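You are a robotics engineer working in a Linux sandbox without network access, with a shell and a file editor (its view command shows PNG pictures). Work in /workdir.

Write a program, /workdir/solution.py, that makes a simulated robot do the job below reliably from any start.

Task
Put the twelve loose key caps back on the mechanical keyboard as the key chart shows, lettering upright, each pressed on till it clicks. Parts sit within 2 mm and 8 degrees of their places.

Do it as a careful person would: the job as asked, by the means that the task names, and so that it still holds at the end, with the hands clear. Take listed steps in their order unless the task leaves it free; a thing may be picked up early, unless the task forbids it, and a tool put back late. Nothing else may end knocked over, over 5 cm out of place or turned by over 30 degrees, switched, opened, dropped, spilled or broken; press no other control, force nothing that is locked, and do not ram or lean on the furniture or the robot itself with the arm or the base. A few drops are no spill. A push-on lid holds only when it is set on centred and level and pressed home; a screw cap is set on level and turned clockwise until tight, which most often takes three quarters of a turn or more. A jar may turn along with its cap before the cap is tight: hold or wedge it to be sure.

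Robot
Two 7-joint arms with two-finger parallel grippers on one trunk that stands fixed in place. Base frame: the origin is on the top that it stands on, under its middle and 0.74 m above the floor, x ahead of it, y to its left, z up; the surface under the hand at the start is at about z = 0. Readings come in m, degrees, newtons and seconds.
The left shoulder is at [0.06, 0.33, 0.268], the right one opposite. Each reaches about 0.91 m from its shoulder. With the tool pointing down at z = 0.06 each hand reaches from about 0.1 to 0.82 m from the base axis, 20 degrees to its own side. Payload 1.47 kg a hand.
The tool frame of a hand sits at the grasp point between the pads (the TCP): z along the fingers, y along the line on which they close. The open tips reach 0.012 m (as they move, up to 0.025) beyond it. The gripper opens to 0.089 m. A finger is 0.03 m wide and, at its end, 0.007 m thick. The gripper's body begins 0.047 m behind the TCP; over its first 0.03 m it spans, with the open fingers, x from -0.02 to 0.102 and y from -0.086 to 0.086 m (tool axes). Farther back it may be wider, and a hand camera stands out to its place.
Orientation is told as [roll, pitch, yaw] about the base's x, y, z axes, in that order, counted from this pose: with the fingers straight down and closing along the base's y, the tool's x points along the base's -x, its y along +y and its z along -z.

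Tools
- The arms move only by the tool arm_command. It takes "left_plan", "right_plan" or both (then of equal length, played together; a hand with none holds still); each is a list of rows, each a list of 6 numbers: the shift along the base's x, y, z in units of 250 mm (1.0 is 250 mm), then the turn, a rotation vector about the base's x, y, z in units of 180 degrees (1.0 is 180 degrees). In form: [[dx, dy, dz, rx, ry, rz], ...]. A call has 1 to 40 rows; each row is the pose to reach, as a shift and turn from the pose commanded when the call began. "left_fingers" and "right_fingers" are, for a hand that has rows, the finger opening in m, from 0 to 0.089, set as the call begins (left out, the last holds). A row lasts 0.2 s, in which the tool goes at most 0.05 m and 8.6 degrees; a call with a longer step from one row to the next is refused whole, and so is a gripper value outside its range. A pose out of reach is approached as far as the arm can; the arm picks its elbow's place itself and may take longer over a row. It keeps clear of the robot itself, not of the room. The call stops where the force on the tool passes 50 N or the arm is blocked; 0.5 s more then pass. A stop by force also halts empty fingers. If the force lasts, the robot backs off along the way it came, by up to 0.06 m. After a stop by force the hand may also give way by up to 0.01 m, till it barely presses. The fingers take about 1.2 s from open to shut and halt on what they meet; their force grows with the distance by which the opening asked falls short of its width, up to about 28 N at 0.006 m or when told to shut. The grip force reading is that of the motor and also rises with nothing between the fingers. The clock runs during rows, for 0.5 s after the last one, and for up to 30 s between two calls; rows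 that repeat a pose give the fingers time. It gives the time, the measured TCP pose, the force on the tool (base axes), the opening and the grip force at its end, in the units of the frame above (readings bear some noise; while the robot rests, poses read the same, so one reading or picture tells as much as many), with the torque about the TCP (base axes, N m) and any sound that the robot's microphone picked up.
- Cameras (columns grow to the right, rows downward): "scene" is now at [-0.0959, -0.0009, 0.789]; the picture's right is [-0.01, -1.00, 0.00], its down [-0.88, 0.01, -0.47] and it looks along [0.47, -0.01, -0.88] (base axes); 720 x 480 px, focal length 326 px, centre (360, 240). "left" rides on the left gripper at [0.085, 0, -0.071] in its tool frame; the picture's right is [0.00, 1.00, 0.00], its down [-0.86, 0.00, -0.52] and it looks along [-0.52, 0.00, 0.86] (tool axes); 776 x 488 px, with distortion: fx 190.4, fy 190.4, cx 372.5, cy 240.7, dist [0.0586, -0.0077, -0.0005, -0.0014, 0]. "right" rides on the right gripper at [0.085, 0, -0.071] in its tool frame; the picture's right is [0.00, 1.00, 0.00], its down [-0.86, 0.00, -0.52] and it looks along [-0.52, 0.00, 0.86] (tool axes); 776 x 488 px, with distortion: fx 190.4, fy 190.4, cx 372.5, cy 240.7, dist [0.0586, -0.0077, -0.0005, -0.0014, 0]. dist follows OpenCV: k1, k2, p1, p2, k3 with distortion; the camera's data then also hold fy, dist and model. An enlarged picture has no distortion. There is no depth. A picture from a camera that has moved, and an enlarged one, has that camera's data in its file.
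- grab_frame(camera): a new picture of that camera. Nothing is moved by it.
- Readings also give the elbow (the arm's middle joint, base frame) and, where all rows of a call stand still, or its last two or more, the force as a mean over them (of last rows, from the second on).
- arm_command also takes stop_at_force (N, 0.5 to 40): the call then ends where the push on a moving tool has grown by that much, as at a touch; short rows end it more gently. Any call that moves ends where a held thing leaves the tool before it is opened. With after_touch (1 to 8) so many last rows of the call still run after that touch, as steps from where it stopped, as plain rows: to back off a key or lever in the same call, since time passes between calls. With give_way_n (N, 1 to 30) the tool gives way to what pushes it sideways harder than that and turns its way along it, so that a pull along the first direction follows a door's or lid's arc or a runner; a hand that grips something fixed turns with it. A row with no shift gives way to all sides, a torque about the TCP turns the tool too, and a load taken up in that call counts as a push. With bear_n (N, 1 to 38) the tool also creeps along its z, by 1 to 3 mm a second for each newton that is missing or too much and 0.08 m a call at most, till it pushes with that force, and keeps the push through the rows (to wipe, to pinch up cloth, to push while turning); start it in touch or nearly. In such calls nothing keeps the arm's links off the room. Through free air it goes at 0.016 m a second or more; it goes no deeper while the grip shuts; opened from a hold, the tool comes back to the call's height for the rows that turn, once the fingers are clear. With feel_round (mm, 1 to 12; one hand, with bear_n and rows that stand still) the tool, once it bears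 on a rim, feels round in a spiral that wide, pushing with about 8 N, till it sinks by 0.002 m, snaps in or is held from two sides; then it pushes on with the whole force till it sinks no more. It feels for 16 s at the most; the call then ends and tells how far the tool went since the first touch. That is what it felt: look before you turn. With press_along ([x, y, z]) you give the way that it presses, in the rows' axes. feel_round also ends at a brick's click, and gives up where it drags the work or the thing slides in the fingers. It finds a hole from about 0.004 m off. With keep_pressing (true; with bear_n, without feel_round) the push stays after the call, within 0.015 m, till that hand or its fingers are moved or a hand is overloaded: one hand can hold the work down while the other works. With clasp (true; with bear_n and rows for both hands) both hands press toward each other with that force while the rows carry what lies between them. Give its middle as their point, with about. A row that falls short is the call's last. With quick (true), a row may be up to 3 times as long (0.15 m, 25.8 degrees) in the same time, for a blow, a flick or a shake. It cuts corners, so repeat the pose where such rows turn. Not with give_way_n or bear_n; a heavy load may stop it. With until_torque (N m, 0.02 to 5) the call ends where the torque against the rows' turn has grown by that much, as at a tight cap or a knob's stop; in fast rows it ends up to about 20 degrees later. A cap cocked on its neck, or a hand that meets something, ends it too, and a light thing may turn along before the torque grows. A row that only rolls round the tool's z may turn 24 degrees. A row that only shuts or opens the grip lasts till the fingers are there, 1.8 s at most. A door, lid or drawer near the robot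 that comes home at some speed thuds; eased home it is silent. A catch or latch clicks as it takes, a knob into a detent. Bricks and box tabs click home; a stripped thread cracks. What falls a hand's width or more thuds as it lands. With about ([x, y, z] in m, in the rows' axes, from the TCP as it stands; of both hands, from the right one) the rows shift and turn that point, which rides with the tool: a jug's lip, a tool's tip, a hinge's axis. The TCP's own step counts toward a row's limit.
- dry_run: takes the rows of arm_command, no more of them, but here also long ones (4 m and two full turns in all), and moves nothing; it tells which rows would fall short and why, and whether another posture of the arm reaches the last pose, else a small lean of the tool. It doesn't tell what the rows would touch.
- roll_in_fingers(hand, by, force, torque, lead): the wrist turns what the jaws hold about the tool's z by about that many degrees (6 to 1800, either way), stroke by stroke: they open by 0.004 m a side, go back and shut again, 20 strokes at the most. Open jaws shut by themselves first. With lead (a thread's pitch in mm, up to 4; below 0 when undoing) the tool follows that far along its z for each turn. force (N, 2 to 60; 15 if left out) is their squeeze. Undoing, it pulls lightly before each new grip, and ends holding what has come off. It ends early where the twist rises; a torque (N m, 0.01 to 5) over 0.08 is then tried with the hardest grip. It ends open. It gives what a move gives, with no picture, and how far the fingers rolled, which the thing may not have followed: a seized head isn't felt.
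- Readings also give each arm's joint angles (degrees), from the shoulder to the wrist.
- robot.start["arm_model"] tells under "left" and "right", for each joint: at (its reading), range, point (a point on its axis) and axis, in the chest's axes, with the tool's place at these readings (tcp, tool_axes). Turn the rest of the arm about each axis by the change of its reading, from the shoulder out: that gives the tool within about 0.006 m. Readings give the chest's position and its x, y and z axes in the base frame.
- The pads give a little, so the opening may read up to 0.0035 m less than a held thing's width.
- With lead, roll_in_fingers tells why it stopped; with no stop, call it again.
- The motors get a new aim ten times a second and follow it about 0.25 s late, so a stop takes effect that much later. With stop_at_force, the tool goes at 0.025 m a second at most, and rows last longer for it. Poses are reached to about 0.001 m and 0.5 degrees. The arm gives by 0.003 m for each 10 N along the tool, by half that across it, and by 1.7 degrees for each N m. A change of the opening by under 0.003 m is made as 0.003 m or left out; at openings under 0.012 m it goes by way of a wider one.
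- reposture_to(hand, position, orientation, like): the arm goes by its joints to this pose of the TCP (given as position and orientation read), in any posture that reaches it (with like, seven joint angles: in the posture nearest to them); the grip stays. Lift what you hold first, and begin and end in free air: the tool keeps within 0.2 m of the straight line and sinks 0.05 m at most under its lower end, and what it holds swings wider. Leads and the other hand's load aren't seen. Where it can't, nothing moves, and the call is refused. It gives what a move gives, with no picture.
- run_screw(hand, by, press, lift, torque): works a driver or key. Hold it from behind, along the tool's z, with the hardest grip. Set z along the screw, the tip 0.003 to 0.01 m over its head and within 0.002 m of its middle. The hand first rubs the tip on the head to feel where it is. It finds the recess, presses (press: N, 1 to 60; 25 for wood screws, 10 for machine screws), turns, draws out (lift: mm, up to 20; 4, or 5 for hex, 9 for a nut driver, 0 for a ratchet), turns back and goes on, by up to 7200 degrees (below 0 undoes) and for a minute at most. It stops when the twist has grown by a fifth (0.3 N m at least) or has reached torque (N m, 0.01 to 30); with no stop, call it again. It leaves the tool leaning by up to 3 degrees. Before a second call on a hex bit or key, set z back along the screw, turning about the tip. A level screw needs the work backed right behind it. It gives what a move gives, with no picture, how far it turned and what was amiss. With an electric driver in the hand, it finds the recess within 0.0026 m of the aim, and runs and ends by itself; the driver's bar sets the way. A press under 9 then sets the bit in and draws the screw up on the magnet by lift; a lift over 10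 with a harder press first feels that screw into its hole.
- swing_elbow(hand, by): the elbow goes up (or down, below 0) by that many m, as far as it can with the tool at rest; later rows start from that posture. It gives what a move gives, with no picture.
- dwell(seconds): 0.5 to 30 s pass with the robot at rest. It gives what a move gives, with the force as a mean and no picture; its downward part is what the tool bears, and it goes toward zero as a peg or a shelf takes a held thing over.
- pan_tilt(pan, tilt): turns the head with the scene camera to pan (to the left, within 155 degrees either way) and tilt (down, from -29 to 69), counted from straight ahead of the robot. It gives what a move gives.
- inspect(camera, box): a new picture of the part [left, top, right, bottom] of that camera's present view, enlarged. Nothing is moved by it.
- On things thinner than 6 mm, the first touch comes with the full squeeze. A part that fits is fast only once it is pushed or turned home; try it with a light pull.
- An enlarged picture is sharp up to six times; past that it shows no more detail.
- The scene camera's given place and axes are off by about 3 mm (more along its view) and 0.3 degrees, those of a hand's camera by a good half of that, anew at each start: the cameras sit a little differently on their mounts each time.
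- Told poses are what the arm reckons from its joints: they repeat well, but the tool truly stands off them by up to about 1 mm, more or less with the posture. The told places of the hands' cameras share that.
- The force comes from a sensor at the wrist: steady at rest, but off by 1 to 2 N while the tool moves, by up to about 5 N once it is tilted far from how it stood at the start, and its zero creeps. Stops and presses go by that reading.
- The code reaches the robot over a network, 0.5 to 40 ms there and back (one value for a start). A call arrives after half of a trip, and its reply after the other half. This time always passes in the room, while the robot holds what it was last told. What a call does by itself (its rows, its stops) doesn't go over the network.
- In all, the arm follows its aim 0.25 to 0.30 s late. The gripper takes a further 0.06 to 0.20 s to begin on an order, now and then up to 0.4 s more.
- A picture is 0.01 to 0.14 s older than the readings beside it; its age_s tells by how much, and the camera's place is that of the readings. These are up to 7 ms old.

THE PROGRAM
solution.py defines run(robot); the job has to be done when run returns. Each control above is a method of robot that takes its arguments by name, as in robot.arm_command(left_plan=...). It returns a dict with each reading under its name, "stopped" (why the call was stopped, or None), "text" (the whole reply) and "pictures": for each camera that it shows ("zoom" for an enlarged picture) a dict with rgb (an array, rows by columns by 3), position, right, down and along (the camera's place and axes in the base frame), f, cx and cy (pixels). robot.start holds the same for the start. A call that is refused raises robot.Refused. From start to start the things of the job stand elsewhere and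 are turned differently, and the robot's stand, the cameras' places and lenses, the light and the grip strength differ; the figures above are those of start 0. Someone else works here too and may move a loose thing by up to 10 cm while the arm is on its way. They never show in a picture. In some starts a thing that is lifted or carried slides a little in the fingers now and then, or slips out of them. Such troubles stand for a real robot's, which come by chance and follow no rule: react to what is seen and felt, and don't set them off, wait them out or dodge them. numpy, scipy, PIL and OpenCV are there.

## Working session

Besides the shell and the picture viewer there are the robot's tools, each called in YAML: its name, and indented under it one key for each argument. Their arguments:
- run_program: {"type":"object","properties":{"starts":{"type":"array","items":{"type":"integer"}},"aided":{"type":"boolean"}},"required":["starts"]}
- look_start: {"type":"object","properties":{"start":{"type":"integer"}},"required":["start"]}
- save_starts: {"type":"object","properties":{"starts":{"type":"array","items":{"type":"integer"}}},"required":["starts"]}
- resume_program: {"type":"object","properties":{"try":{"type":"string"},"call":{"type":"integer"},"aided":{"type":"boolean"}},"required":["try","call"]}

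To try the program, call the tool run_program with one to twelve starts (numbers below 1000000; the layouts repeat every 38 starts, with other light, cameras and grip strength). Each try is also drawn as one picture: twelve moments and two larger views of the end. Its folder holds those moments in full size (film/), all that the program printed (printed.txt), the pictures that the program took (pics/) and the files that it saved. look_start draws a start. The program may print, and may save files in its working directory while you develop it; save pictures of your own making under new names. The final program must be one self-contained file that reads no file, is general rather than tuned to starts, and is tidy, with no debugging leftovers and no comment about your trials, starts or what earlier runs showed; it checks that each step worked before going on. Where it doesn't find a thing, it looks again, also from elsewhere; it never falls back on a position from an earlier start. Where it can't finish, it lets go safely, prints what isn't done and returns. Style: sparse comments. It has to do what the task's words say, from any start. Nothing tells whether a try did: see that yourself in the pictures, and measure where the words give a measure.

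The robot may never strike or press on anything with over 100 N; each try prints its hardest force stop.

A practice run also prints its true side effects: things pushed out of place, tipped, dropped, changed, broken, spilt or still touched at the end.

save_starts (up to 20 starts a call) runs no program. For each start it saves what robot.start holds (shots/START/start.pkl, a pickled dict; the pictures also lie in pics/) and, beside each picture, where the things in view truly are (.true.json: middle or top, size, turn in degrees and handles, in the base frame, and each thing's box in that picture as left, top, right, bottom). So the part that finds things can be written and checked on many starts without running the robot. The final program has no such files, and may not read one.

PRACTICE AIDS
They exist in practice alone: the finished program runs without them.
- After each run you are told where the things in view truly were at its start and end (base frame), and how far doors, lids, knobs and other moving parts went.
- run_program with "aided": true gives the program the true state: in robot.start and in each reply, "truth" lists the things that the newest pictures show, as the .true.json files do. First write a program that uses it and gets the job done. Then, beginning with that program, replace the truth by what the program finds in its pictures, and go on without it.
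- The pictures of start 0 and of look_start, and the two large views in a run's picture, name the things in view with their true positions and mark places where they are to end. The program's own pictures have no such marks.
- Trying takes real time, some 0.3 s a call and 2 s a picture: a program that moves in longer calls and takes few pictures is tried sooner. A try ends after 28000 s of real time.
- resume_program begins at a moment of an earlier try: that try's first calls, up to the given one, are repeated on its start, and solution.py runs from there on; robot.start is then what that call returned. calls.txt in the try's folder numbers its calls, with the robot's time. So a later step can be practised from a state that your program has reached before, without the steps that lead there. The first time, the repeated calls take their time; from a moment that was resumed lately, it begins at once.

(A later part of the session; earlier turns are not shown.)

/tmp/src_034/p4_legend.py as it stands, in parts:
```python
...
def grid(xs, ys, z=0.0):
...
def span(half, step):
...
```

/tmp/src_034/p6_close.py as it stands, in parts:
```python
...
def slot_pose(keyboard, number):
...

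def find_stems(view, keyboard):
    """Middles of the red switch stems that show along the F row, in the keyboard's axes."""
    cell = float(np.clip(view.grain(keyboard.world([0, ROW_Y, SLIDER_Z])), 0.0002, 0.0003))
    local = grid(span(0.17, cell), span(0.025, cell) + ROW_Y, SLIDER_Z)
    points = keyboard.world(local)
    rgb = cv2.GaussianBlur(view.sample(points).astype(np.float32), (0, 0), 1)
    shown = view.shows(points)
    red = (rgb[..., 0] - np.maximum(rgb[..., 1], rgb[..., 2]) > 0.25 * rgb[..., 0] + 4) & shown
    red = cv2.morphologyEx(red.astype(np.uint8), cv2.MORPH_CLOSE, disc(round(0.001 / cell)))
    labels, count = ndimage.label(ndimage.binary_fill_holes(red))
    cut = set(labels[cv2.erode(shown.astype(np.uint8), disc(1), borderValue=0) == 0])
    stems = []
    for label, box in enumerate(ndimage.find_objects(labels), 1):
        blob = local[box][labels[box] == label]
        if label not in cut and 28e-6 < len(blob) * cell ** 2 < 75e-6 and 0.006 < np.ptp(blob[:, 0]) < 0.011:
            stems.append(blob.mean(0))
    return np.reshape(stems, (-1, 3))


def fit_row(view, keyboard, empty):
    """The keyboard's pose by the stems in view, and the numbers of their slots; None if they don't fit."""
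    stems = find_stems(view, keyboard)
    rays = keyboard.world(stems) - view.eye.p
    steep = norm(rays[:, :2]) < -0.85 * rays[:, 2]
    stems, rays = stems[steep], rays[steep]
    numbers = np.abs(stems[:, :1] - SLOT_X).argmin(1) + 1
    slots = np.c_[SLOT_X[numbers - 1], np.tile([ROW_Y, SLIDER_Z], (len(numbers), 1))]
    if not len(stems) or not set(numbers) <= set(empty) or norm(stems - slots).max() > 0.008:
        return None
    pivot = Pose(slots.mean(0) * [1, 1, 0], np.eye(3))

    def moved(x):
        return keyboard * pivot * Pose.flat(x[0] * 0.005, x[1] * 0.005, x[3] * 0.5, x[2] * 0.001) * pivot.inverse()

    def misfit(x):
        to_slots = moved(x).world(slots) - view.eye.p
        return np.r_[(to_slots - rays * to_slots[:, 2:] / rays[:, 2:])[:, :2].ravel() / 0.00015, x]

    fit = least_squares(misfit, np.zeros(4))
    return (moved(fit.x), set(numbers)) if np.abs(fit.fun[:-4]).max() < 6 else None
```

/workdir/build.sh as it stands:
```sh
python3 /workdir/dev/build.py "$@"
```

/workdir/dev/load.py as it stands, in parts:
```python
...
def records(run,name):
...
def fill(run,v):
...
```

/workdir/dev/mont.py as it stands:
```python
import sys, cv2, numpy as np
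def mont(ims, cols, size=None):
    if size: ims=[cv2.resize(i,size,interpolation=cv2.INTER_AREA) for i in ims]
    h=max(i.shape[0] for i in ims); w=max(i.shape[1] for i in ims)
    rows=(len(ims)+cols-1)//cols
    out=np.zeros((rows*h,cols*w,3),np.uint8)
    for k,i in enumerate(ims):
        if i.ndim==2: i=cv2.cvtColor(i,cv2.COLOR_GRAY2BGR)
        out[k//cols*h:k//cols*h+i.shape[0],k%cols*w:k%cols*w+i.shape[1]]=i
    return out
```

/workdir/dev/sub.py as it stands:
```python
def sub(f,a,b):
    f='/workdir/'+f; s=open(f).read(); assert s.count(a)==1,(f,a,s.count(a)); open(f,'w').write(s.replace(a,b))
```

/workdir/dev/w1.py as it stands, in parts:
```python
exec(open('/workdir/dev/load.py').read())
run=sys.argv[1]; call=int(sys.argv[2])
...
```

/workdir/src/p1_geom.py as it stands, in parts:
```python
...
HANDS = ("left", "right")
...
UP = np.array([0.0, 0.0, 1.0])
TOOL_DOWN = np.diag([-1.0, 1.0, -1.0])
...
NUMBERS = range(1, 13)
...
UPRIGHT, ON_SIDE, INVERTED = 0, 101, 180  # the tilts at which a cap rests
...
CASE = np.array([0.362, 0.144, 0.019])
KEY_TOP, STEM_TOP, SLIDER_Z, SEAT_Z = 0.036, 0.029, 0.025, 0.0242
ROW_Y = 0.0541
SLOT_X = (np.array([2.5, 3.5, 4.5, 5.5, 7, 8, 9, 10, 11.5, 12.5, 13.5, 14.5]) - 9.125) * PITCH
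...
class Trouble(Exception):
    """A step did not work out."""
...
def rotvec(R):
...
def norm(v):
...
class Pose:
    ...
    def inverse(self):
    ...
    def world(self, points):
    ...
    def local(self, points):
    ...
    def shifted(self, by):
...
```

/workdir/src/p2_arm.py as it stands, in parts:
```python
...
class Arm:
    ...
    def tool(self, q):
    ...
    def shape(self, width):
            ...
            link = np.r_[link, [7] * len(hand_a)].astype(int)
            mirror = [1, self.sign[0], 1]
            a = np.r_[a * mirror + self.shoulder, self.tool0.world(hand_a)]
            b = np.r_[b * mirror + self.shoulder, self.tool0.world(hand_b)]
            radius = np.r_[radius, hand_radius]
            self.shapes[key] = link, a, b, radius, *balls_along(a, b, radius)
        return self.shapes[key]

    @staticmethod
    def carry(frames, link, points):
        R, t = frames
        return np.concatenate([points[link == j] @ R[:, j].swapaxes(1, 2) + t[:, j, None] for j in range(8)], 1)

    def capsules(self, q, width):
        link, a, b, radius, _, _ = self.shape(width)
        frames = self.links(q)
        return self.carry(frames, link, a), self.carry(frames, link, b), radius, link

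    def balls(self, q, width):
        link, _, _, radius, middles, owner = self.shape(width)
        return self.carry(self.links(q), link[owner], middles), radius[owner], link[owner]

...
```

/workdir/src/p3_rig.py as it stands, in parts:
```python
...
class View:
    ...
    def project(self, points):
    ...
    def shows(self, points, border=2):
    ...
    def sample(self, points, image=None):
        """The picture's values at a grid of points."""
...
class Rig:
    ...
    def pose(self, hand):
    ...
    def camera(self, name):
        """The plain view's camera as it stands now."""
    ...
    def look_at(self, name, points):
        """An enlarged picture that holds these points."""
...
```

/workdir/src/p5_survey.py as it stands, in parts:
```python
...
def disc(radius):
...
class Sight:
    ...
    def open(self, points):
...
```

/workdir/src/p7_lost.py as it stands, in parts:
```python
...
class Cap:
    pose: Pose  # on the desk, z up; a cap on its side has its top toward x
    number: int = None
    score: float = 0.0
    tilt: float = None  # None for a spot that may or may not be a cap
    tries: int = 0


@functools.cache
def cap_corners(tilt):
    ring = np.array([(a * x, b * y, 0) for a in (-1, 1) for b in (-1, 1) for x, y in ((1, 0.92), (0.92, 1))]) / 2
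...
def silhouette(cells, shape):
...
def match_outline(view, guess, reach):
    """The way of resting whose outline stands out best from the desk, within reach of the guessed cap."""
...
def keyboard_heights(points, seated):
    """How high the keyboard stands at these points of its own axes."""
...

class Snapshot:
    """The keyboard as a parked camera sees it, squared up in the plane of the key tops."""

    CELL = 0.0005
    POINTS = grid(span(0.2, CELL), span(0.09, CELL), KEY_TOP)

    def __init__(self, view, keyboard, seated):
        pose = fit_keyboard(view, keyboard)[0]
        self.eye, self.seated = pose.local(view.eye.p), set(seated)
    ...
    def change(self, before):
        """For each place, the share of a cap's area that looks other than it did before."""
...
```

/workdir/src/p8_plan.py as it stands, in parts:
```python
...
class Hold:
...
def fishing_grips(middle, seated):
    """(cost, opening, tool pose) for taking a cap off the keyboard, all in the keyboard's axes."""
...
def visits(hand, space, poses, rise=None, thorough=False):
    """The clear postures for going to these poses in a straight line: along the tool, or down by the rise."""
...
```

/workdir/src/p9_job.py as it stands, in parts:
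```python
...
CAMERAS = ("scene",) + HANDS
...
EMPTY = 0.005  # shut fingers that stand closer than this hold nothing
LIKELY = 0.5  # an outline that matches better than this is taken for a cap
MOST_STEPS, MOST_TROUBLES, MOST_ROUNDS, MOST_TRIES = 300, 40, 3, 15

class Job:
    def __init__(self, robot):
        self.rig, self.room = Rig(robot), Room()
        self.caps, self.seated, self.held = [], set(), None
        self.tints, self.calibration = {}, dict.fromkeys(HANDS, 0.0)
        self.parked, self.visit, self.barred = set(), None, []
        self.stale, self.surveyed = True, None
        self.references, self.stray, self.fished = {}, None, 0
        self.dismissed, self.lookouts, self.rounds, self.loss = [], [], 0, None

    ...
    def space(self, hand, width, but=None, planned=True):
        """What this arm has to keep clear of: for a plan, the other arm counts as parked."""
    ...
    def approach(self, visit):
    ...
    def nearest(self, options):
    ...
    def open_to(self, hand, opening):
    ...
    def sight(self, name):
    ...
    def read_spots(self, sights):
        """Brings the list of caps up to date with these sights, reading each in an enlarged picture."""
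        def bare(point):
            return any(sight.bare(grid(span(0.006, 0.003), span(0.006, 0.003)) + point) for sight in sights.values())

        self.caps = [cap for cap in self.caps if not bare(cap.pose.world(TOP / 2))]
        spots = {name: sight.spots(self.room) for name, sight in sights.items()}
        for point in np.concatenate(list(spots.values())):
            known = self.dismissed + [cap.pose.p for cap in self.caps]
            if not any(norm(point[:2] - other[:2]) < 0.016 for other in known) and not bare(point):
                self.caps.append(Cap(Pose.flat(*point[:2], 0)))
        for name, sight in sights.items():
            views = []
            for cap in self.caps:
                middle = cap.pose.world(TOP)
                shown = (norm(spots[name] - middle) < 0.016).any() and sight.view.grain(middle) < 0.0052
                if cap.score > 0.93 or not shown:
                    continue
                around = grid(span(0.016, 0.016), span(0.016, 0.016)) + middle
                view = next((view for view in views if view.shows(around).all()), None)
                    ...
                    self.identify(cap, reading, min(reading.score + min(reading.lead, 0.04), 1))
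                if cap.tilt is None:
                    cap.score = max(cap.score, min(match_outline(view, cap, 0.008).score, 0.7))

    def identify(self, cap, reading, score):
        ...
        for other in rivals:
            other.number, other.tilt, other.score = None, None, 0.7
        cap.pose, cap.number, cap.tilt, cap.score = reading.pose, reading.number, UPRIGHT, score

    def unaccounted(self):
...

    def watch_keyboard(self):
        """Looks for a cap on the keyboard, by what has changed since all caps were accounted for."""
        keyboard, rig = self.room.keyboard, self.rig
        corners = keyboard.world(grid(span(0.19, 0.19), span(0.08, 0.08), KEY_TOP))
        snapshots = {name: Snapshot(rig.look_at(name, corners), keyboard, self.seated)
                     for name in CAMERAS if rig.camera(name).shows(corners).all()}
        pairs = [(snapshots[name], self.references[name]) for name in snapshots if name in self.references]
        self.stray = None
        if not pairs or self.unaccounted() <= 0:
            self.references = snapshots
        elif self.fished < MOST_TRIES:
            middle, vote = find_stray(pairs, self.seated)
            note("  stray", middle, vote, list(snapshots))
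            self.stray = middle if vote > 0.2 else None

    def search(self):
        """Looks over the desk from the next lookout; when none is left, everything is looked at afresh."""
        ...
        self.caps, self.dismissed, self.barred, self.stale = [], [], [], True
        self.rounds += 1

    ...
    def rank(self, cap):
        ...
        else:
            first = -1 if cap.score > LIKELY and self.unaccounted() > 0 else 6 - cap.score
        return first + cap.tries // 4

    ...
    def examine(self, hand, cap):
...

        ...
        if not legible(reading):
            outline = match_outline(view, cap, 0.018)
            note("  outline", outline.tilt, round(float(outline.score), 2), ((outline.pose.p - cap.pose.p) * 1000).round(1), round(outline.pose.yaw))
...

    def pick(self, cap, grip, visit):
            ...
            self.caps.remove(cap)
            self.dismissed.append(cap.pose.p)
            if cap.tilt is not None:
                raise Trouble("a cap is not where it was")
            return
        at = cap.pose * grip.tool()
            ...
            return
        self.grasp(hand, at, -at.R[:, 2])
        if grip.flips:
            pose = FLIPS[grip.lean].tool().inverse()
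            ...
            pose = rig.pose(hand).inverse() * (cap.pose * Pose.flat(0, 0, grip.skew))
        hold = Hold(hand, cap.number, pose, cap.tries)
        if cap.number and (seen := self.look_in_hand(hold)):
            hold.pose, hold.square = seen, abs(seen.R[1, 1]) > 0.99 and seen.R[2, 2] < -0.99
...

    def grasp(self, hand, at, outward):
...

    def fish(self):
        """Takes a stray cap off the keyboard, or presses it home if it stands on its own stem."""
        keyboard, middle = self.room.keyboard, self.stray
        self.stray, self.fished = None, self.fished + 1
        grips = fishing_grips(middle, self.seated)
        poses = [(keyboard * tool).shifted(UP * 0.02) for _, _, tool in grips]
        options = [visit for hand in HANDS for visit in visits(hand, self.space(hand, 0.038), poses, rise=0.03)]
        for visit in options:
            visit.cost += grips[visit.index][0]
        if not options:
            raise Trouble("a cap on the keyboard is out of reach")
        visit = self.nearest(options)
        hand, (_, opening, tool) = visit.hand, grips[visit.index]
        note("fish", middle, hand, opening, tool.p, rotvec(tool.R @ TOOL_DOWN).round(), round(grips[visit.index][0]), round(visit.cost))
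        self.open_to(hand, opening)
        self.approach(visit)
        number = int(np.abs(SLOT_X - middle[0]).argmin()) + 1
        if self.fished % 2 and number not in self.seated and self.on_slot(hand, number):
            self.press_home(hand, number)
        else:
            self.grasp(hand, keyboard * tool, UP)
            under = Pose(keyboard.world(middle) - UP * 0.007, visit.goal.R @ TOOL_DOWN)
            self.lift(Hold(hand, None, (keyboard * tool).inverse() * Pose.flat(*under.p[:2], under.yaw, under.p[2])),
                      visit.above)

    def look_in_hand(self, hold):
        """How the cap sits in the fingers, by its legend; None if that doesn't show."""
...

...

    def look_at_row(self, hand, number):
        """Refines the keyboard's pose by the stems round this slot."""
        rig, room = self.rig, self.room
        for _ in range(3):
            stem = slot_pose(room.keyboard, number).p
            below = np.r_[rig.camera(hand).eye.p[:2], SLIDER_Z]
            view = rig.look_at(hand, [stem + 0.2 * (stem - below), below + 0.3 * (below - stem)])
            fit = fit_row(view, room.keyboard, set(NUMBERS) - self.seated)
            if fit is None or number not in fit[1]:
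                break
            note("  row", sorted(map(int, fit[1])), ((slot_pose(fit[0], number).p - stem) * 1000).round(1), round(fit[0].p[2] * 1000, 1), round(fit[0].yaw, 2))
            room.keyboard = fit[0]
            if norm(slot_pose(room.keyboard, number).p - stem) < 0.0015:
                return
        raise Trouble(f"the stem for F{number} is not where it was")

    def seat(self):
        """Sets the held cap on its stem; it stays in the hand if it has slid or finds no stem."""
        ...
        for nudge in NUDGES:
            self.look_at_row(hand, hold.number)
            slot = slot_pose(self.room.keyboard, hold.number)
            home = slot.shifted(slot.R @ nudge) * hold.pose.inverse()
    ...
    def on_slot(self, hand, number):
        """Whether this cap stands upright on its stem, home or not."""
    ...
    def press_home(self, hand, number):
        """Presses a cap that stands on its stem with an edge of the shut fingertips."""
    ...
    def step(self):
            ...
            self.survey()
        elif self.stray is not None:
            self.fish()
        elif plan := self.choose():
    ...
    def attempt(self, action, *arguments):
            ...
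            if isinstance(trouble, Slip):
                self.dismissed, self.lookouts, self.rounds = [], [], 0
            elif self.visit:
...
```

View /tmp/a.png

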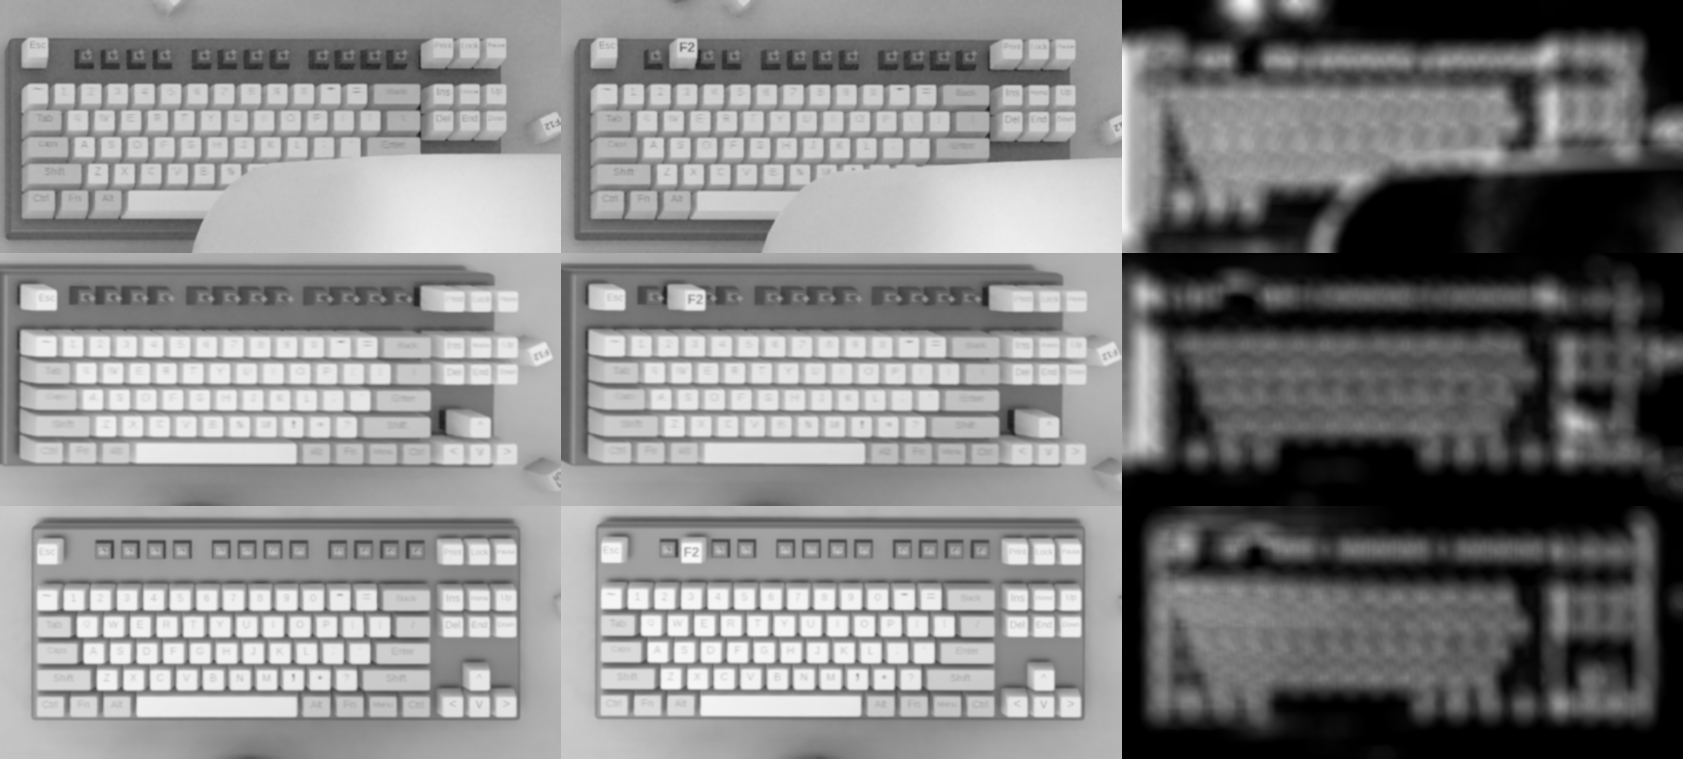

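```bash
cd /workdir; grep -n -A14 "INJECT desk 2" runs/036_start37/notes.txt | cut -c1-200; cat > dev/w2.py <<'EOF'
exec(open('/workdir/dev/load.py').read())
ims=[]
for run in sys.argv[1:]:
    for v,guess,reach,r in records(run,'reads'):
        if abs(reach-.009)<1e-6 and (r is None or r.score<.88):
            fill(run,v); t=time.time(); o=match_outline(v,Cap(guess),.018)
            if o.score<.68:
                im=v.rgb.copy(); px=v.project(o.pose.world(cap_corners(o.tilt))); cv2.polylines(im,[cv2.convexHull(np.int32(px))],True,(255,0,0),1)
                cv2.putText(im,f'{run[-2:]} {v.call} {o.tilt} {o.score:.2f}',(5,25),0,.9,(255,255,0),2); ims.append(im[...,::-1])
print(len(ims)); cv2.imwrite('/tmp/a.png',mont(ims[:12],4,(436,274)))
EOF
python3 dev/w2.py 036_start37 036_start29; ls runs/036_start29/film | tail -3
```

```text
15:INJECT desk 2 [-0.2538 -0.0721  0.1163]
16-  DROP at [ 0.2069 -0.0492  0.1766] None None
17-TROUBLE a cap slipped out of the fingers
18-@ 42 t 35.9 back off
19-@ 43 t 38.2
20-  travel right 1 1 off 0.3 t 40.4
21-survey 0.7927 [ 0.2787 -0.2998  0.    ] -89.7861 True [(0, 0.28), (0, 0.32), (0, 0.34), (0, 0.7), (1, 0.96), (3, 0.98), (4, 0.99), (5, 1.0), (6, 0.96), (7, 0.99), (8, 0.99), (9, 0.99), (10, 1.0), (
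22-  stray [ 0.142 -0.061  0.024] 0.13753808 ['scene', 'left', 'right']
23-@ 56 t 40.4
24-FNone None [ 0.2088 -0.0462  0.    ] 0 90 0 0 0 0.03 False left [ 37.   5.  31. 142.  -4.  34. -19.] 0
25-  travel left 1 2 off 4.8 t 48.4
26-  outline 101 0.31 [-18.2   3.4   0. ] -25
27-@ 60 t 48.4
28-F1 0 [0.2806 0.0018 0.    ] 4 180 0 0 -0.0 0.03 False left [ 24.   3.  32. 144.  -3.  34.  62.] 0
29-  travel left 1 1 off 5.2 t 52.0
6
09_2331s.png
10_2459s.png
11_2595s.png
```

View /tmp/a.png

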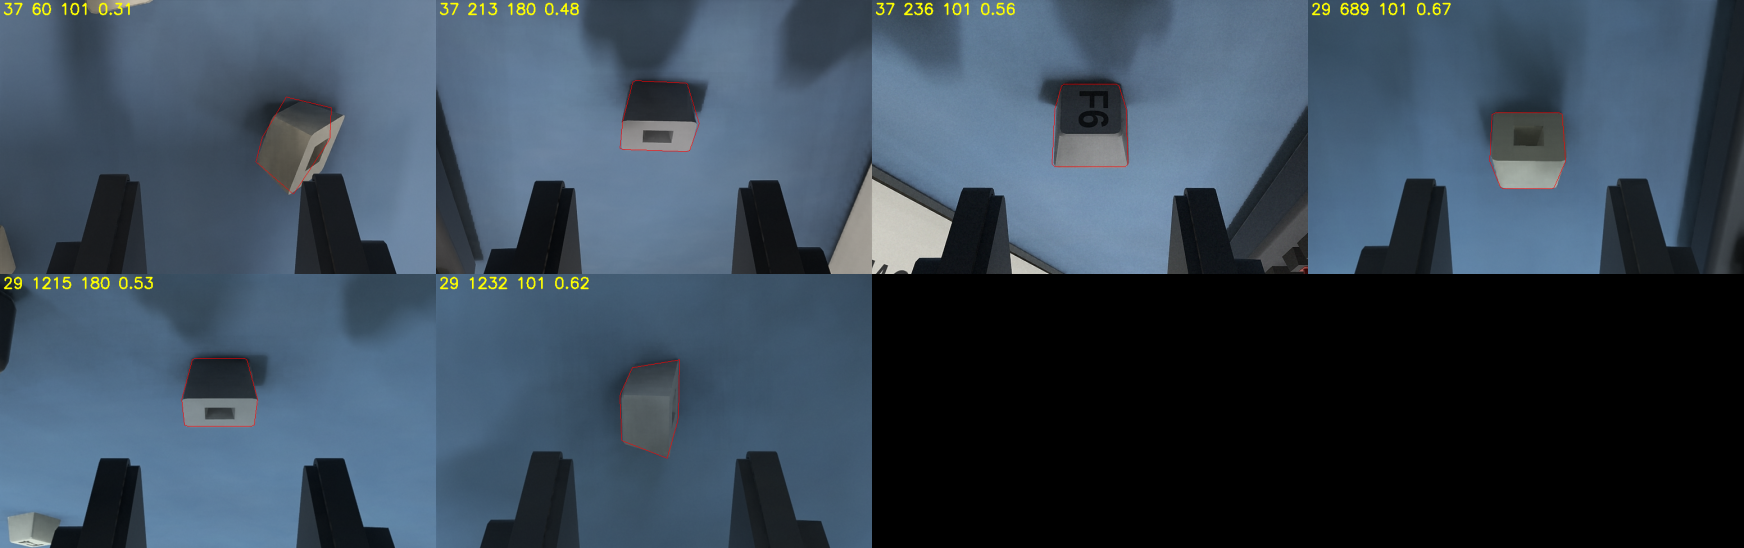

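```bash
cd /workdir; grep -B32 -m1 "cannot be pressed" runs/036_start29/notes.txt | cut -c1-170; grep -B14 -m1 "does not get there" runs/036_start29/notes.txt | cut -c1-170; python3 - <<'EOF'
exec(open('/workdir/dev/load.py').read())
T=records('036_start29','truth'); last=None
for c,cam,t in T:
    th=t['things'] if isinstance(t,dict) else t
    L=sorted((x['centre'],x['yaw'],x['tilt'],x['foot_top_z']) for x in th if x['name']=='key cap' and x['centre'][2]>.012 and not (abs(x['centre'][0]-.2855)<.0015 and abs(x['centre'][2]-.03)<.001))
    if cam=='right' and L!=last: print(c,L); last=L
T=records('036_start37','truth'); last=None
for c,cam,t in T:
    th=t['things'] if isinstance(t,dict) else t
    L=sorted((x['centre'],x['yaw'],x['tilt'],x['foot_top_z']) for x in th if x['name']=='key cap' and x['centre'][2]>.012 and not (abs(x['centre'][0]-.3355)<.0015 and abs(x['centre'][2]-.03)<.001))
    if cam=='right' and L!=last: print(c,L); last=L
EOF
```

```text
     False [ 0.2 -0.4  5.1] [0.4 0.3 1.4] 0.0159
     False [ 1.4 -0.2  5.1] [ 0.2 -1.4  4.4] 0.0159
     False [ 1.9 -0.7  4.6] [ 0.8 -0.1  5.6] 0.0159
     False [ 1.7 -0.7  4.2] [-0.4 -0.7 10. ] 0.0159
@ 1737 t 1833.3
  travel right 1 1 off 0.5 t 1835.1
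  put down [ 0.38 -0.49  0.  ] -120.0 [ 0.1 -0.3  0. ]
@ 1744 t 1844.2
F9 0 [ 0.38 -0.49  0.  ] -120 0 0 0 0.0 0.03 False right [  5.  -5. -32. 151.  -5.  33. -83.] 0
  travel right 1 1 off 0.7 t 1845.2
  examine 9 0.989 0.121 [-0.4 -0.5  0. ] -0.1
  gripped 0.0157 27.9 [ 0.6 -0.   0.6] False
  in hand 9 0.989 p [-0.2  0.  31.1] r -0.1 w 0.0157
@ 1758 t 1858.4
  travel right 1 1 off 0.3 t 1860.0
  row [6, 7, 9] [-0.1  0.   0. ] -0.2 -89.94
  in hand 9 0.985 p [-0.  -0.  31.1] r -0.0 w 0.0157
  seat 9 nb [] rubbed 0 nudge [0. 0.] True
     False [ 0.2 -0.   9. ] [0. 0. 0.] 0.0157
     False [ 0.4 -0.   7. ] [-0.5  0.  -0.3] 0.0157
     False [ 0.  -0.1  5.8] [-0.3 -0.3 -0.4] 0.0157
     False [-0.1  0.7  5.2] [0.9 0.1 0.9] 0.0157
     False [ 0.8 -0.3  4.1] [0.9 0.2 2.3] 0.0157
     False [ 0.4 -0.4  2.8] [1.  0.2 3.1] 0.0157
     False [ 0.6 -0.4  2.5] [-0.5 -1.6  7.4] 0.0157
     False [ 0.6 -0.5  2.4] [-1.6  1.6 11.5] 0.0157
     False [ 0.6 -0.5  2.4] [-2.9  2.2 14.6] 0.0157
     False [ 0.7 -0.5  2.4] [-6.2 -0.4 20.4] 0.0157
     False [ 0.6 -0.5  2.4] [-5.1  0.6 22.4] 0.0157
     False [ 0.6 -0.5  2.3] [-7.5  1.2 28.4] 0.0157
     False [ 0.6 -0.5  2.3] [-6.4  2.3 30.3] 0.0157
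  on slot None
TROUBLE F9 cannot be pressed home
@ 2357 t 2495.8
  travel right 1 2 off 0.4 t 2499.6
survey 0.7139 [ 0.226  -0.3492  0.    ] -89.7497 True [(0, 0.19), (0, 0.19), (0, 0.21), (0, 0.29), (0, 0.33), (0, 0.35), (0, 0.35), (0, 0.36), (0, 0.36), (0, 0.36), (0, 0
@ 2372 t 2499.6
F5 0 [ 0.2607 -0.0943  0.    ] -60 180 0 0 -0.0 0.03 False left [ 35.  16.  30. 128. -13.  39.  14.] 0
  travel left 1 2 off 0.8 t 2507.7
  examine 5 0.986 0.085 [-0.9 -6.1  0. ] -0.3
  gripped 0.0157 28.2 [-0.4 -0.1  0.3] False
  in hand 5 0.969 p [ 0.4  0.  30.8] r 0.0 w 0.0157
@ 2384 t 2517.7
  travel left 2 2 off 1.2 t 2520.7
  row [5, 6, 7, 10] [ 0.4 -0.1 -0.3] -0.5 -89.99
  in hand 5 0.968 p [ 0.3  0.1 30.8] r -0.1 w 0.0157
  seat 5 nb [] rubbed 0 nudge [0. 0.] True
TROUBLE the left hand does not get there
13 []
730 [([0.271, -0.414, 0.024], -91.0, 180, [0.018, 0.03])]
762 [([0.271, -0.414, 0.024], -91.0, 180, [0.018, 0.03]), ([0.274, -0.315, 0.028], 29.0, 40, [0.018, 0.038])]
827 [([0.27, -0.415, 0.024], -93.0, 180, [0.018, 0.03]), ([0.27, -0.388, 0.024], -87.0, 180, [0.018, 0.03]), ([0.274, -0.315, 0.028], 29.0, 40, [0.018, 0.038])]
917 [([0.27, -0.415, 0.024], -93.0, 180, [0.018, 0.03]), ([0.27, -0.388, 0.024], -87.0, 180, [0.018, 0.03]), ([0.274, -0.314, 0.028], 29.0, 40, [0.018, 0.038])]
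1142 [([0.27, -0.415, 0.024], -93.0, 180, [0.018, 0.03]), ([0.27, -0.388, 0.024], -87.0, 180, [0.018, 0.03]), ([0.274, -0.315, 0.028], 28.0, 38, [0.018, 0.038])]
1175 [([0.27, -0.415, 0.024], -92.0, 180, [0.018, 0.03]), ([0.27, -0.388, 0.024], -87.0, 180, [0.018, 0.03]), ([0.274, -0.315, 0.028], 28.0, 38, [0.018, 0.038])]
1560 [([0.27, -0.415, 0.024], -92.0, 180, [0.018, 0.03]), ([0.27, -0.388, 0.024], -87.0, 180, [0.018, 0.03]), ([0.275, -0.315, 0.028], 28.0, 39, [0.018, 0.038])]
1789 [([0.269, -0.416, 0.024], -90.0, 180, [0.018, 0.03]), ([0.27, -0.39, 0.024], -94.0, 180, [0.018, 0.03]), ([0.275, -0.315, 0.028], 28.0, 39, [0.018, 0.038])]
2047 [([0.27, -0.416, 0.024], -91.0, 180, [0.018, 0.03]), ([0.27, -0.383, 0.024], -97.0, 180, [0.018, 0.03]), ([0.275, -0.314, 0.028], 28.0, 40, [0.018, 0.038]), ([0.294, -0.395, 0.029], -91.0, 57, [0.018, 0.039])]
2122 [([0.27, -0.416, 0.024], -91.0, 180, [0.018, 0.03]), ([0.27, -0.383, 0.024], -97.0, 180, [0.018, 0.03]), ([0.275, -0.315, 0.028], 27.0, 38, [0.018, 0.038]), ([0.294, -0.395, 0.029], -91.0, 57, [0.018, 0.039])]
2158 [([0.27, -0.416, 0.024], -91.0, 180, [0.018, 0.03]), ([0.27, -0.383, 0.024], -97.0, 180, [0.018, 0.03]), ([0.274, -0.315, 0.028], 27.0, 37, [0.018, 0.038]), ([0.294, -0.395, 0.029], -91.0, 57, [0.018, 0.039])]
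2239 [([0.27, -0.416, 0.024], -91.0, 180, [0.018, 0.03]), ([0.27, -0.383, 0.024], -97.0, 180, [0.018, 0.03]), ([0.274, -0.315, 0.028], 27.0, 36, [0.018, 0.038]), ([0.294, -0.395, 0.029], -91.0, 57, [0.018, 0.039])]
2282 [([0.27, -0.416, 0.024], -91.0, 180, [0.018, 0.03]), ([0.27, -0.383, 0.024], -97.0, 180, [0.018, 0.03]), ([0.274, -0.316, 0.028], 29.0, 34, [0.018, 0.038]), ([0.294, -0.395, 0.029], -91.0, 57, [0.018, 0.039])]
2321 [([0.27, -0.416, 0.024], -91.0, 180, [0.018, 0.03]), ([0.27, -0.383, 0.024], -97.0, 180, [0.018, 0.03]), ([0.274, -0.316, 0.027], 31.0, 26, [0.018, 0.036]), ([0.294, -0.395, 0.029], -91.0, 57, [0.018, 0.039])]
2363 [([0.27, -0.416, 0.024], -91.0, 180, [0.018, 0.03]), ([0.27, -0.383, 0.024], -97.0, 180, [0.018, 0.03]), ([0.272, -0.316, 0.027], 30.0, 23, [0.018, 0.036]), ([0.294, -0.395, 0.029], -91.0, 57, [0.018, 0.039])]
2411 [([0.27, -0.416, 0.024], -91.0, 180, [0.018, 0.03]), ([0.27, -0.383, 0.024], -97.0, 180, [0.018, 0.03]), ([0.272, -0.317, 0.027], 30.0, 21, [0.018, 0.035]), ([0.294, -0.395, 0.029], -91.0, 57, [0.018, 0.039])]
13 []
78 [([0.335, -0.174, 0.031], -91.0, 0, [0.025, 0.037])]
178 [([0.324, -0.235, 0.027], -166.0, 144, [0.017, 0.037])]
335 [([0.335, -0.383, 0.031], -93.0, 0, [0.025, 0.037])]
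384 [([0.335, -0.364, 0.031], -91.0, 0, [0.025, 0.037])]
617 [([0.336, -0.212, 0.031], -89.0, 0, [0.025, 0.037])]
671 [([0.273, -0.245, 0.041], -88.0, 0, [0.036, 0.047])]
836 []
```

```bash
cd /workdir; python3 - <<'EOF'
exec(open('dev/sub.py').read())
s=open('src/p7_lost.py').read()
i=s.index('class Snapshot:')
s=s[:i]+'''class Change:
    """For each place on the keyboard, the share of a cap's area that differs between two pictures from one camera."""

    CELL = 0.0005
    POINTS = grid(span(0.2, CELL), span(0.09, CELL), KEY_TOP)

    def __init__(self, before, now, keyboard, seated_since):
        stems = find_stems(before, keyboard)
        if len(stems):
            keyboard = keyboard.shifted(keyboard.R @ np.median(stems - nearest_slots(stems)[1], 0))
        self.eye, points = keyboard.local(now.eye.p), keyboard.world(self.POINTS)
        old, new = (cv2.GaussianBlur(np.sqrt(view.sample(points, view.gray)), (0, 0), 1.2) for view in (before, now))
        size = new.shape[::-1]
        shift = cv2.phaseCorrelate(old.copy(), new.copy(), cv2.createHanningWindow(size, cv2.CV_32F))[0]
        old = cv2.warpAffine(old, np.c_[np.eye(2), np.clip(shift, -8, 8)], size, borderMode=cv2.BORDER_REPLICATE)
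        old *= np.median(new / (old + 0.01))
        apart = np.maximum(new - cv2.dilate(old, disc(1)), cv2.erode(old, disc(1)) - new)
        counts = np.ones_like(old)
        for number in seated_since:
            corners = cap_corners(UPRIGHT) * 1.2 + [SLOT_X[number - 1], ROW_Y, SEAT_Z - 0.001]
            counts *= 1 - silhouette(self.cells(corners), old.shape)
        area = disc(20) / disc(20).sum()
        changed = cv2.filter2D(np.clip(apart / 0.5 - 0.4, 0, 1) * counts, -1, area)
        self.share = changed / np.maximum(cv2.filter2D(counts, -1, area), 0.7)

    def cells(self, points):
        rays = points - self.eye
        flat = self.eye + rays * (KEY_TOP - self.eye[2]) / rays[..., 2:]
        return np.float32((flat - self.POINTS[0, 0])[..., :2] / self.CELL)


def find_stray(changes, seated):
    """The middle of a cap that lies on the keyboard, in the keyboard's axes; None if none shows."""
    changes = [change for change in changes if np.median(change.share) < 0.1]
    points = grid(span(CASE[0] / 2, 0.001), span(CASE[1] / 2, 0.001))
    support = cv2.erode(cv2.dilate(keyboard_heights(points, seated), disc(5)), disc(7))
    best, middle = 0.33, None
    for lift in (0.005, 0.008, 0.011):
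        points[..., 2] = support + lift
        votes = [cv2.remap(change.share, change.cells(points), None, cv2.INTER_LINEAR) for change in changes]
        votes = cv2.GaussianBlur(sum(votes, np.zeros_like(support)) / max(len(changes), 2), (0, 0), 2)
        note("   vote", lift, len(changes), votes.max(), points.reshape(-1, 3)[votes.argmax()])
        if votes.max() > best:
            best, middle = votes.max(), points.reshape(-1, 3)[votes.argmax()].copy()
    return middle
'''
open('src/p7_lost.py','w').write(s)
sub('src/p7_lost.py','''    tries: int = 0
''','''    tries: int = 0

    def doubt(self):
        self.number, self.tilt, self.score = None, None, 0.0
''')
sub('src/p6_close.py','''    numbers = np.abs(stems[:, :1] - SLOT_X).argmin(1) + 1
    slots = np.c_[SLOT_X[numbers - 1], np.tile([ROW_Y, SLIDER_Z], (len(numbers), 1))]
''','''    numbers, slots = nearest_slots(stems)
''')
sub('src/p6_close.py','''def find_stems(view, keyboard):''','''def nearest_slots(points):
    """Numbers and middles of the stems that are nearest to these points of the keyboard's axes."""
    index = np.abs(points[:, :1] - SLOT_X).argmin(1)
    return index + 1, np.c_[SLOT_X[index], np.tile([ROW_Y, SLIDER_Z], (len(index), 1))]


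def find_stems(view, keyboard):''')
J='src/p9_job.py'
s=open(J).read()
i=s.index('    def watch_keyboard'); j=s.index('    def search(self)')
s=s[:i]+'''    def watch_keyboard(self):
        """Looks for a cap on the keyboard, by what has changed since all caps were accounted for."""
        keyboard, rig = self.room.keyboard, self.rig
        corners = keyboard.world(grid(span(0.19, 0.19), span(0.08, 0.08), KEY_TOP))
        views = {name: rig.look_at(name, corners) for name in CAMERAS if rig.camera(name).shows(corners).all()}
        self.stray = None
        if self.reference is None or self.unaccounted() <= 0:
            self.reference = views, set(self.seated)
        elif self.fished < MOST_FISHING:
            before, seated = self.reference
            self.stray = find_stray([Change(before[name], views[name], keyboard, self.seated - seated)
                                     for name in views if name in before], self.seated)
            note("  stray", self.stray, list(views))

'''+s[j:]
i=s.index('    def fish(self)'); j=s.index('    def look_in_hand')
s=s[:i]+'''    def fish(self):
        """Takes a stray cap off the keyboard, or presses it home if it stands on its own stem."""
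        room, middle = self.room, self.stray
        self.stray, self.fished = None, self.fished + 1
        grips = fishing_grips(middle, self.seated)
        poses = [(room.keyboard * tool).shifted(UP * 0.02) for _, _, tool in grips]
        options = [visit for hand in HANDS for visit in visits(hand, self.space(hand, 0.038), poses, rise=0.025)]
        for visit in options:
            visit.cost += grips[visit.index][0]
        if not options:
            raise Trouble("a cap on the keyboard is out of reach")
        visit = self.nearest(options)
        hand, (_, opening, tool) = visit.hand, grips[visit.index]
        note("fish", middle, hand, opening, tool.p, rotvec(tool.R @ TOOL_DOWN).round(), round(grips[visit.index][0]), round(visit.cost))
        self.open_to(hand, opening)
        self.approach(visit)
        number = int(nearest_slots(middle[None])[0][0])
        self.look_at_row(hand, number)
        if self.fished % 2 and number not in self.seated and self.on_slot(hand, number):
            return self.press_home(hand, number)
        at = room.keyboard * tool
        self.grasp(hand, at, UP)
        foot = room.keyboard * Pose.flat(*middle[:2], Pose(tool.p, tool.R @ TOOL_DOWN).yaw, middle[2] - 0.007)
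        self.lift(Hold(hand, None, at.inverse() * foot), visit.above)

'''+s[j:]
i=s.index('    def look_at_row'); j=s.index('    def seat(self)')
s=s[:i]+'''    def look_at_row(self, hand, number):
        """Refines the keyboard's pose by the stems round this slot; true if its own stem is among them."""
        rig, room = self.rig, self.room
        for _ in range(3):
            stem = slot_pose(room.keyboard, number).p
            below = np.r_[rig.camera(hand).eye.p[:2], SLIDER_Z]
            view = rig.look_at(hand, [stem + 0.2 * (stem - below), below + 0.3 * (below - stem)])
            fit = fit_row(view, room.keyboard, set(NUMBERS) - self.seated)
            if fit is None:
                break
            note("  row", sorted(map(int, fit[1])), ((slot_pose(fit[0], number).p - stem) * 1000).round(1), round(fit[0].p[2] * 1000, 1), round(fit[0].yaw, 2))
            room.keyboard, numbers = fit
            if norm(slot_pose(room.keyboard, number).p - stem) < 0.0015:
                return number in numbers
        return False

'''+s[j:]
open(J,'w').write(s)
sub(J,'''            self.look_at_row(hand, hold.number)
            slot =''','''            if not self.look_at_row(hand, hold.number):
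                raise Trouble(f"the stem for F{hold.number} does not show")
            slot =''')
sub(J,'self.references, self.stray, self.fished = {}, None, 0','self.reference, self.stray, self.fished = None, None, 0')
sub(J,'MOST_STEPS, MOST_TROUBLES, MOST_ROUNDS, MOST_TRIES = 300, 40, 3, 15','MOST_STEPS, MOST_TROUBLES, MOST_ROUNDS, MOST_TRIES, MOST_FISHING = 300, 40, 3, 15, 6')
sub(J,'LIKELY = 0.5 ','LIKELY = 0.43 ')
sub(J,'self.dismissed, self.lookouts, self.rounds = [], [], 0','self.dismissed, self.lookouts, self.rounds, self.fished = [], [], 0, 0')
sub(J,'self.rounds += 1','self.rounds, self.fished = self.rounds + 1, 0')
sub(J,'''                if cap.tilt is None:
                    cap.score = max(cap.score, min(match_outline(view, cap, 0.008).score, 0.7))
''','''                if cap.tilt is None and (outline := match_outline(view, cap, 0.008)).score > cap.score:
                    cap.pose, cap.score = outline.pose, min(outline.score, 0.7)
''')
sub(J,'''            other.number, other.tilt, other.score = None, None, 0.7
''','''            other.doubt()
''')
sub(J,'''            self.dismissed.append(cap.pose.p)
            if cap.tilt is not None:
''','''            self.dismissed.append(cap.pose.p)
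            self.read_spots({hand: self.sight(hand)})
            if cap.tilt is not None and self.unaccounted() > 0:
''')
sub(J,'match_outline(view, cap, 0.018)','match_outline(view, cap, 0.022)')
sub(J,'''        self.grasp(hand, at, -at.R[:, 2])
''','''        number = cap.number
        cap.doubt()
        self.grasp(hand, at, -at.R[:, 2])
''')
sub(J,'''        hold = Hold(hand, cap.number, pose, cap.tries)
        if cap.number and (''','''        hold = Hold(hand, number, pose, cap.tries)
        if number and (''')
sub(J,'''        elif self.stray is not None:
''','''        elif self.stray is not None and self.unaccounted() > sum(map(self.likely, self.caps)):
''')
sub(J,'''    def watch_keyboard(self):''','''    @staticmethod
    def likely(cap):
        """Whether this is a spot that looks like a cap and has yet to be examined."""
        return cap.tilt is None and cap.score > LIKELY and cap.tries < 4

    def watch_keyboard(self):''')
sub(J,'first = -1 if cap.score > LIKELY and self','first = -1 if self.likely(cap) and self')
EOF
cat > dev/w3.py <<'EOF'
exec(open('/workdir/dev/load.py').read())
def note(*a): L.append(a)
run=sys.argv[1]
V=records(run,'views'); S=records(run,'states'); T=records(run,'truth')
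ref=None; prev=None
for c,j in S:
    if prev is not None and prev.stale and not j.stale:
        vs={v.name:fill(run,v) for v in V if c-3<v.call<=c}
        if ref is None: ref=vs,set(); prev=j; continue
        t=[t for cc,cam,t in T if cc<=c][-3:]; th=[x for tt in t for x in (tt['things'] if isinstance(tt,dict) else tt)]
        kb=j.room.keyboard
        tr={tuple((kb.local(x['centre'])*1000).round().astype(int).tolist()) for x in th if x['name']=='key cap' and x['centre'][2]>.012}
        tr=[p for p in tr if not(abs(p[1]-54)<3 and np.abs(SLOT_X*1000-p[0]).argmin()+1 in j.seated)]
        L=[]; ch=[Change(ref[0][n],vs[n],kb,j.seated-ref[1]) for n in vs]; m=find_stray(ch,j.seated)
        print(c,'true',tr,'found',None if m is None else (m*1000).round(),[round(float(l[3]),2) for l in L],[round(float(np.median(x.share)),2) for x in ch],[round(float(x.share.max()),2) for x in ch],flush=True)
        if c>int(sys.argv[2]): break
    prev=j
EOF
python3 dev/w3.py 036_start37 2000; python3 dev/w3.py 036_start29 900
```

```text
Traceback (most recent call last):
  File "/workdir/dev/w3.py", line 4, in <module>
    V=records(run,'views'); S=records(run,'states'); T=records(run,'truth')
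                              ~~~~~~~^^^^^^^^^^^^^^
  File "<string>", line 24, in records
  File "<string>", line 25, in thaw
  File "<string>", line 25, in <genexpr>
  File "<string>", line 18, in thaw
  File "<string>", line 23, in thaw
  File "<string>", line 17, in thaw
KeyError: 'Snapshot'
Traceback (most recent call last):
  File "/workdir/dev/w3.py", line 4, in <module>
    V=records(run,'views'); S=records(run,'states'); T=records(run,'truth')
                              ~~~~~~~^^^^^^^^^^^^^^
  File "<string>", line 24, in records
  File "<string>", line 25, in thaw
  File "<string>", line 25, in <genexpr>
  File "<string>", line 18, in thaw
  File "<string>", line 23, in thaw
  File "<string>", line 17, in thaw
KeyError: 'Snapshot'
```

```bash
cd /workdir; sed -i '2i class Snapshot: pass' dev/w3.py; python3 dev/w3.py 036_start37 2000; python3 dev/w3.py 036_start29 900
```

```text
56 true [] found None [0.09, 0.09, 0.09] [0.0, 0.0, 0.0] [0.29, 0.0, 0.08]
87 true [(-126, 57, 31)] found [-127.   56.   34.] [0.84, 0.77, 0.71] [0.0, 0.0, 0.0] [0.98, 0.99, 0.95]
185 true [(-65, 46, 27), (-126, 57, 30)] found [-61.  44.  24.] [0.87, 0.87, 0.85] [0.0, 0.0, 0.0] [0.96, 0.92, 0.87]
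341 true [(83, 55, 32)] found [78. 55. 34.] [0.75, 0.7, 0.64] [0.0, 0.0, 0.0] [1.0, 1.0, 0.96]
390 true [(64, 55, 32)] found [59. 54. 34.] [0.76, 0.7, 0.64] [0.0, 0.0, 0.0] [1.0, 0.98, 0.96]
623 true [(-87, 55, 32)] found [-89.  55.  34.] [0.9, 0.85, 0.77] [0.02, 0.01, 0.01] [0.99, 0.99, 0.96]
677 true [(-55, -8, 42)] found [-55.  -4.  41.] [0.72, 0.7, 0.67] [0.01, 0.01, 0.01] [0.98, 0.82, 0.89]
842 true [] found None [0.27, 0.28, 0.28] [0.01, 0.01, 0.01] [0.97, 0.81, 0.89]
99 true [] found None [0.27, 0.28, 0.29] [0.01, 0.0, 0.0] [1.0, 0.61, 0.25]
131 true [] found None [0.26, 0.28, 0.29] [0.01, 0.0, 0.0] [1.0, 0.58, 0.27]
162 true [] found None [0.26, 0.27, 0.29] [0.01, 0.0, 0.0] [1.0, 0.58, 0.27]
195 true [] found None [0.26, 0.27, 0.28] [0.01, 0.0, 0.0] [1.0, 0.56, 0.28]
227 true [] found None [0.27, 0.28, 0.3] [0.01, 0.0, 0.0] [1.0, 0.54, 0.28]
259 true [] found None [0.28, 0.3, 0.31] [0.01, 0.0, 0.0] [1.0, 0.6, 0.3]
290 true [] found None [0.28, 0.29, 0.31] [0.01, 0.0, 0.0] [1.0, 0.6, 0.3]
323 true [] found None [0.27, 0.29, 0.31] [0.01, 0.0, 0.0] [1.0, 0.6, 0.27]
351 true [] found None [0.27, 0.29, 0.3] [0.01, 0.0, 0.0] [1.0, 0.57, 0.27]
383 true [] found None [0.28, 0.3, 0.32] [0.0, 0.0, 0.0] [1.0, 0.58, 0.27]
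417 true [] found None [0.28, 0.29, 0.3] [0.01, 0.0, 0.0] [1.0, 0.63, 0.26]
446 true [] found None [0.29, 0.31, 0.32] [0.01, 0.0, 0.0] [1.0, 0.63, 0.28]
478 true [] found None [0.28, 0.3, 0.31] [0.01, 0.0, 0.0] [1.0, 0.6, 0.28]
511 true [] found None [0.28, 0.29, 0.31] [0.01, 0.0, 0.0] [1.0, 0.61, 0.29]
545 true [] found None [0.26, 0.27, 0.29] [0.01, 0.0, 0.0] [1.0, 0.55, 0.26]
578 true [] found None [0.28, 0.29, 0.31] [0.01, 0.0, 0.0] [1.0, 0.62, 0.26]
659 true [(-106, 59, 30)] found None [0.27, 0.26, 0.26] [0.01, 0.0, 0.0] [0.79, 0.74, 0.65]
738 true [(65, 44, 24), (-106, 59, 30)] found [65. 41. 30.] [0.84, 0.86, 0.87] [0.01, 0.0, 0.0] [0.96, 0.99, 0.97]
769 true [(-34, 48, 28), (65, 44, 24), (-106, 59, 30)] found [-35.  45.  27.] [0.89, 0.9, 0.89] [0.01, 0.0, 0.0] [0.99, 1.0, 0.95]
833 true [(38, 39, 24), (65, 39, 24), (-35, 43, 28)] found [66. 41. 30.] [0.89, 0.9, 0.91] [0.01, 0.0, 0.0] [0.99, 1.0, 0.96]
860 true [(38, 39, 24), (65, 39, 24), (-35, 43, 28)] found [66. 41. 30.] [0.89, 0.9, 0.92] [0.01, 0.0, 0.0] [0.99, 1.0, 0.96]
926 true [(65, 40, 24), (-36, 44, 28), (38, 40, 24)] found [66. 41. 30.] [0.9, 0.91, 0.92] [0.02, 0.0, 0.0] [0.99, 1.0, 0.96]
```

```bash
cd /workdir; sed -i 's/best, middle = 0.33, None/best, middle = 0.4, None/' src/p7_lost.py; cat > dev/sum.py <<'EOF'
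# condensed notes of a run: only what concerns troubles
import sys,re,glob
for run in sys.argv[1:]:
    print('==',run); odd=False
    for l in open(glob.glob(f'/workdir/runs/{run}/notes.txt')[0]):
        l=l.rstrip()
        if re.match(r'F\d',l): odd=False
        if re.match(r'FNone|fish',l): odd=True
        if re.match(r'INJECT|TROUBLE|fish|lookout|  stray|  outline|  DROP|  sees',l) and 'slipped' not in l or odd and re.match(r'  gripped|  put down|  on slot|  examine',l) or re.match(r'  seat.*False',l): print(re.sub(r'\s+',' ',l)[:125])
EOF
sh build.sh exp=x5.py
```

```text
2043 lines
```

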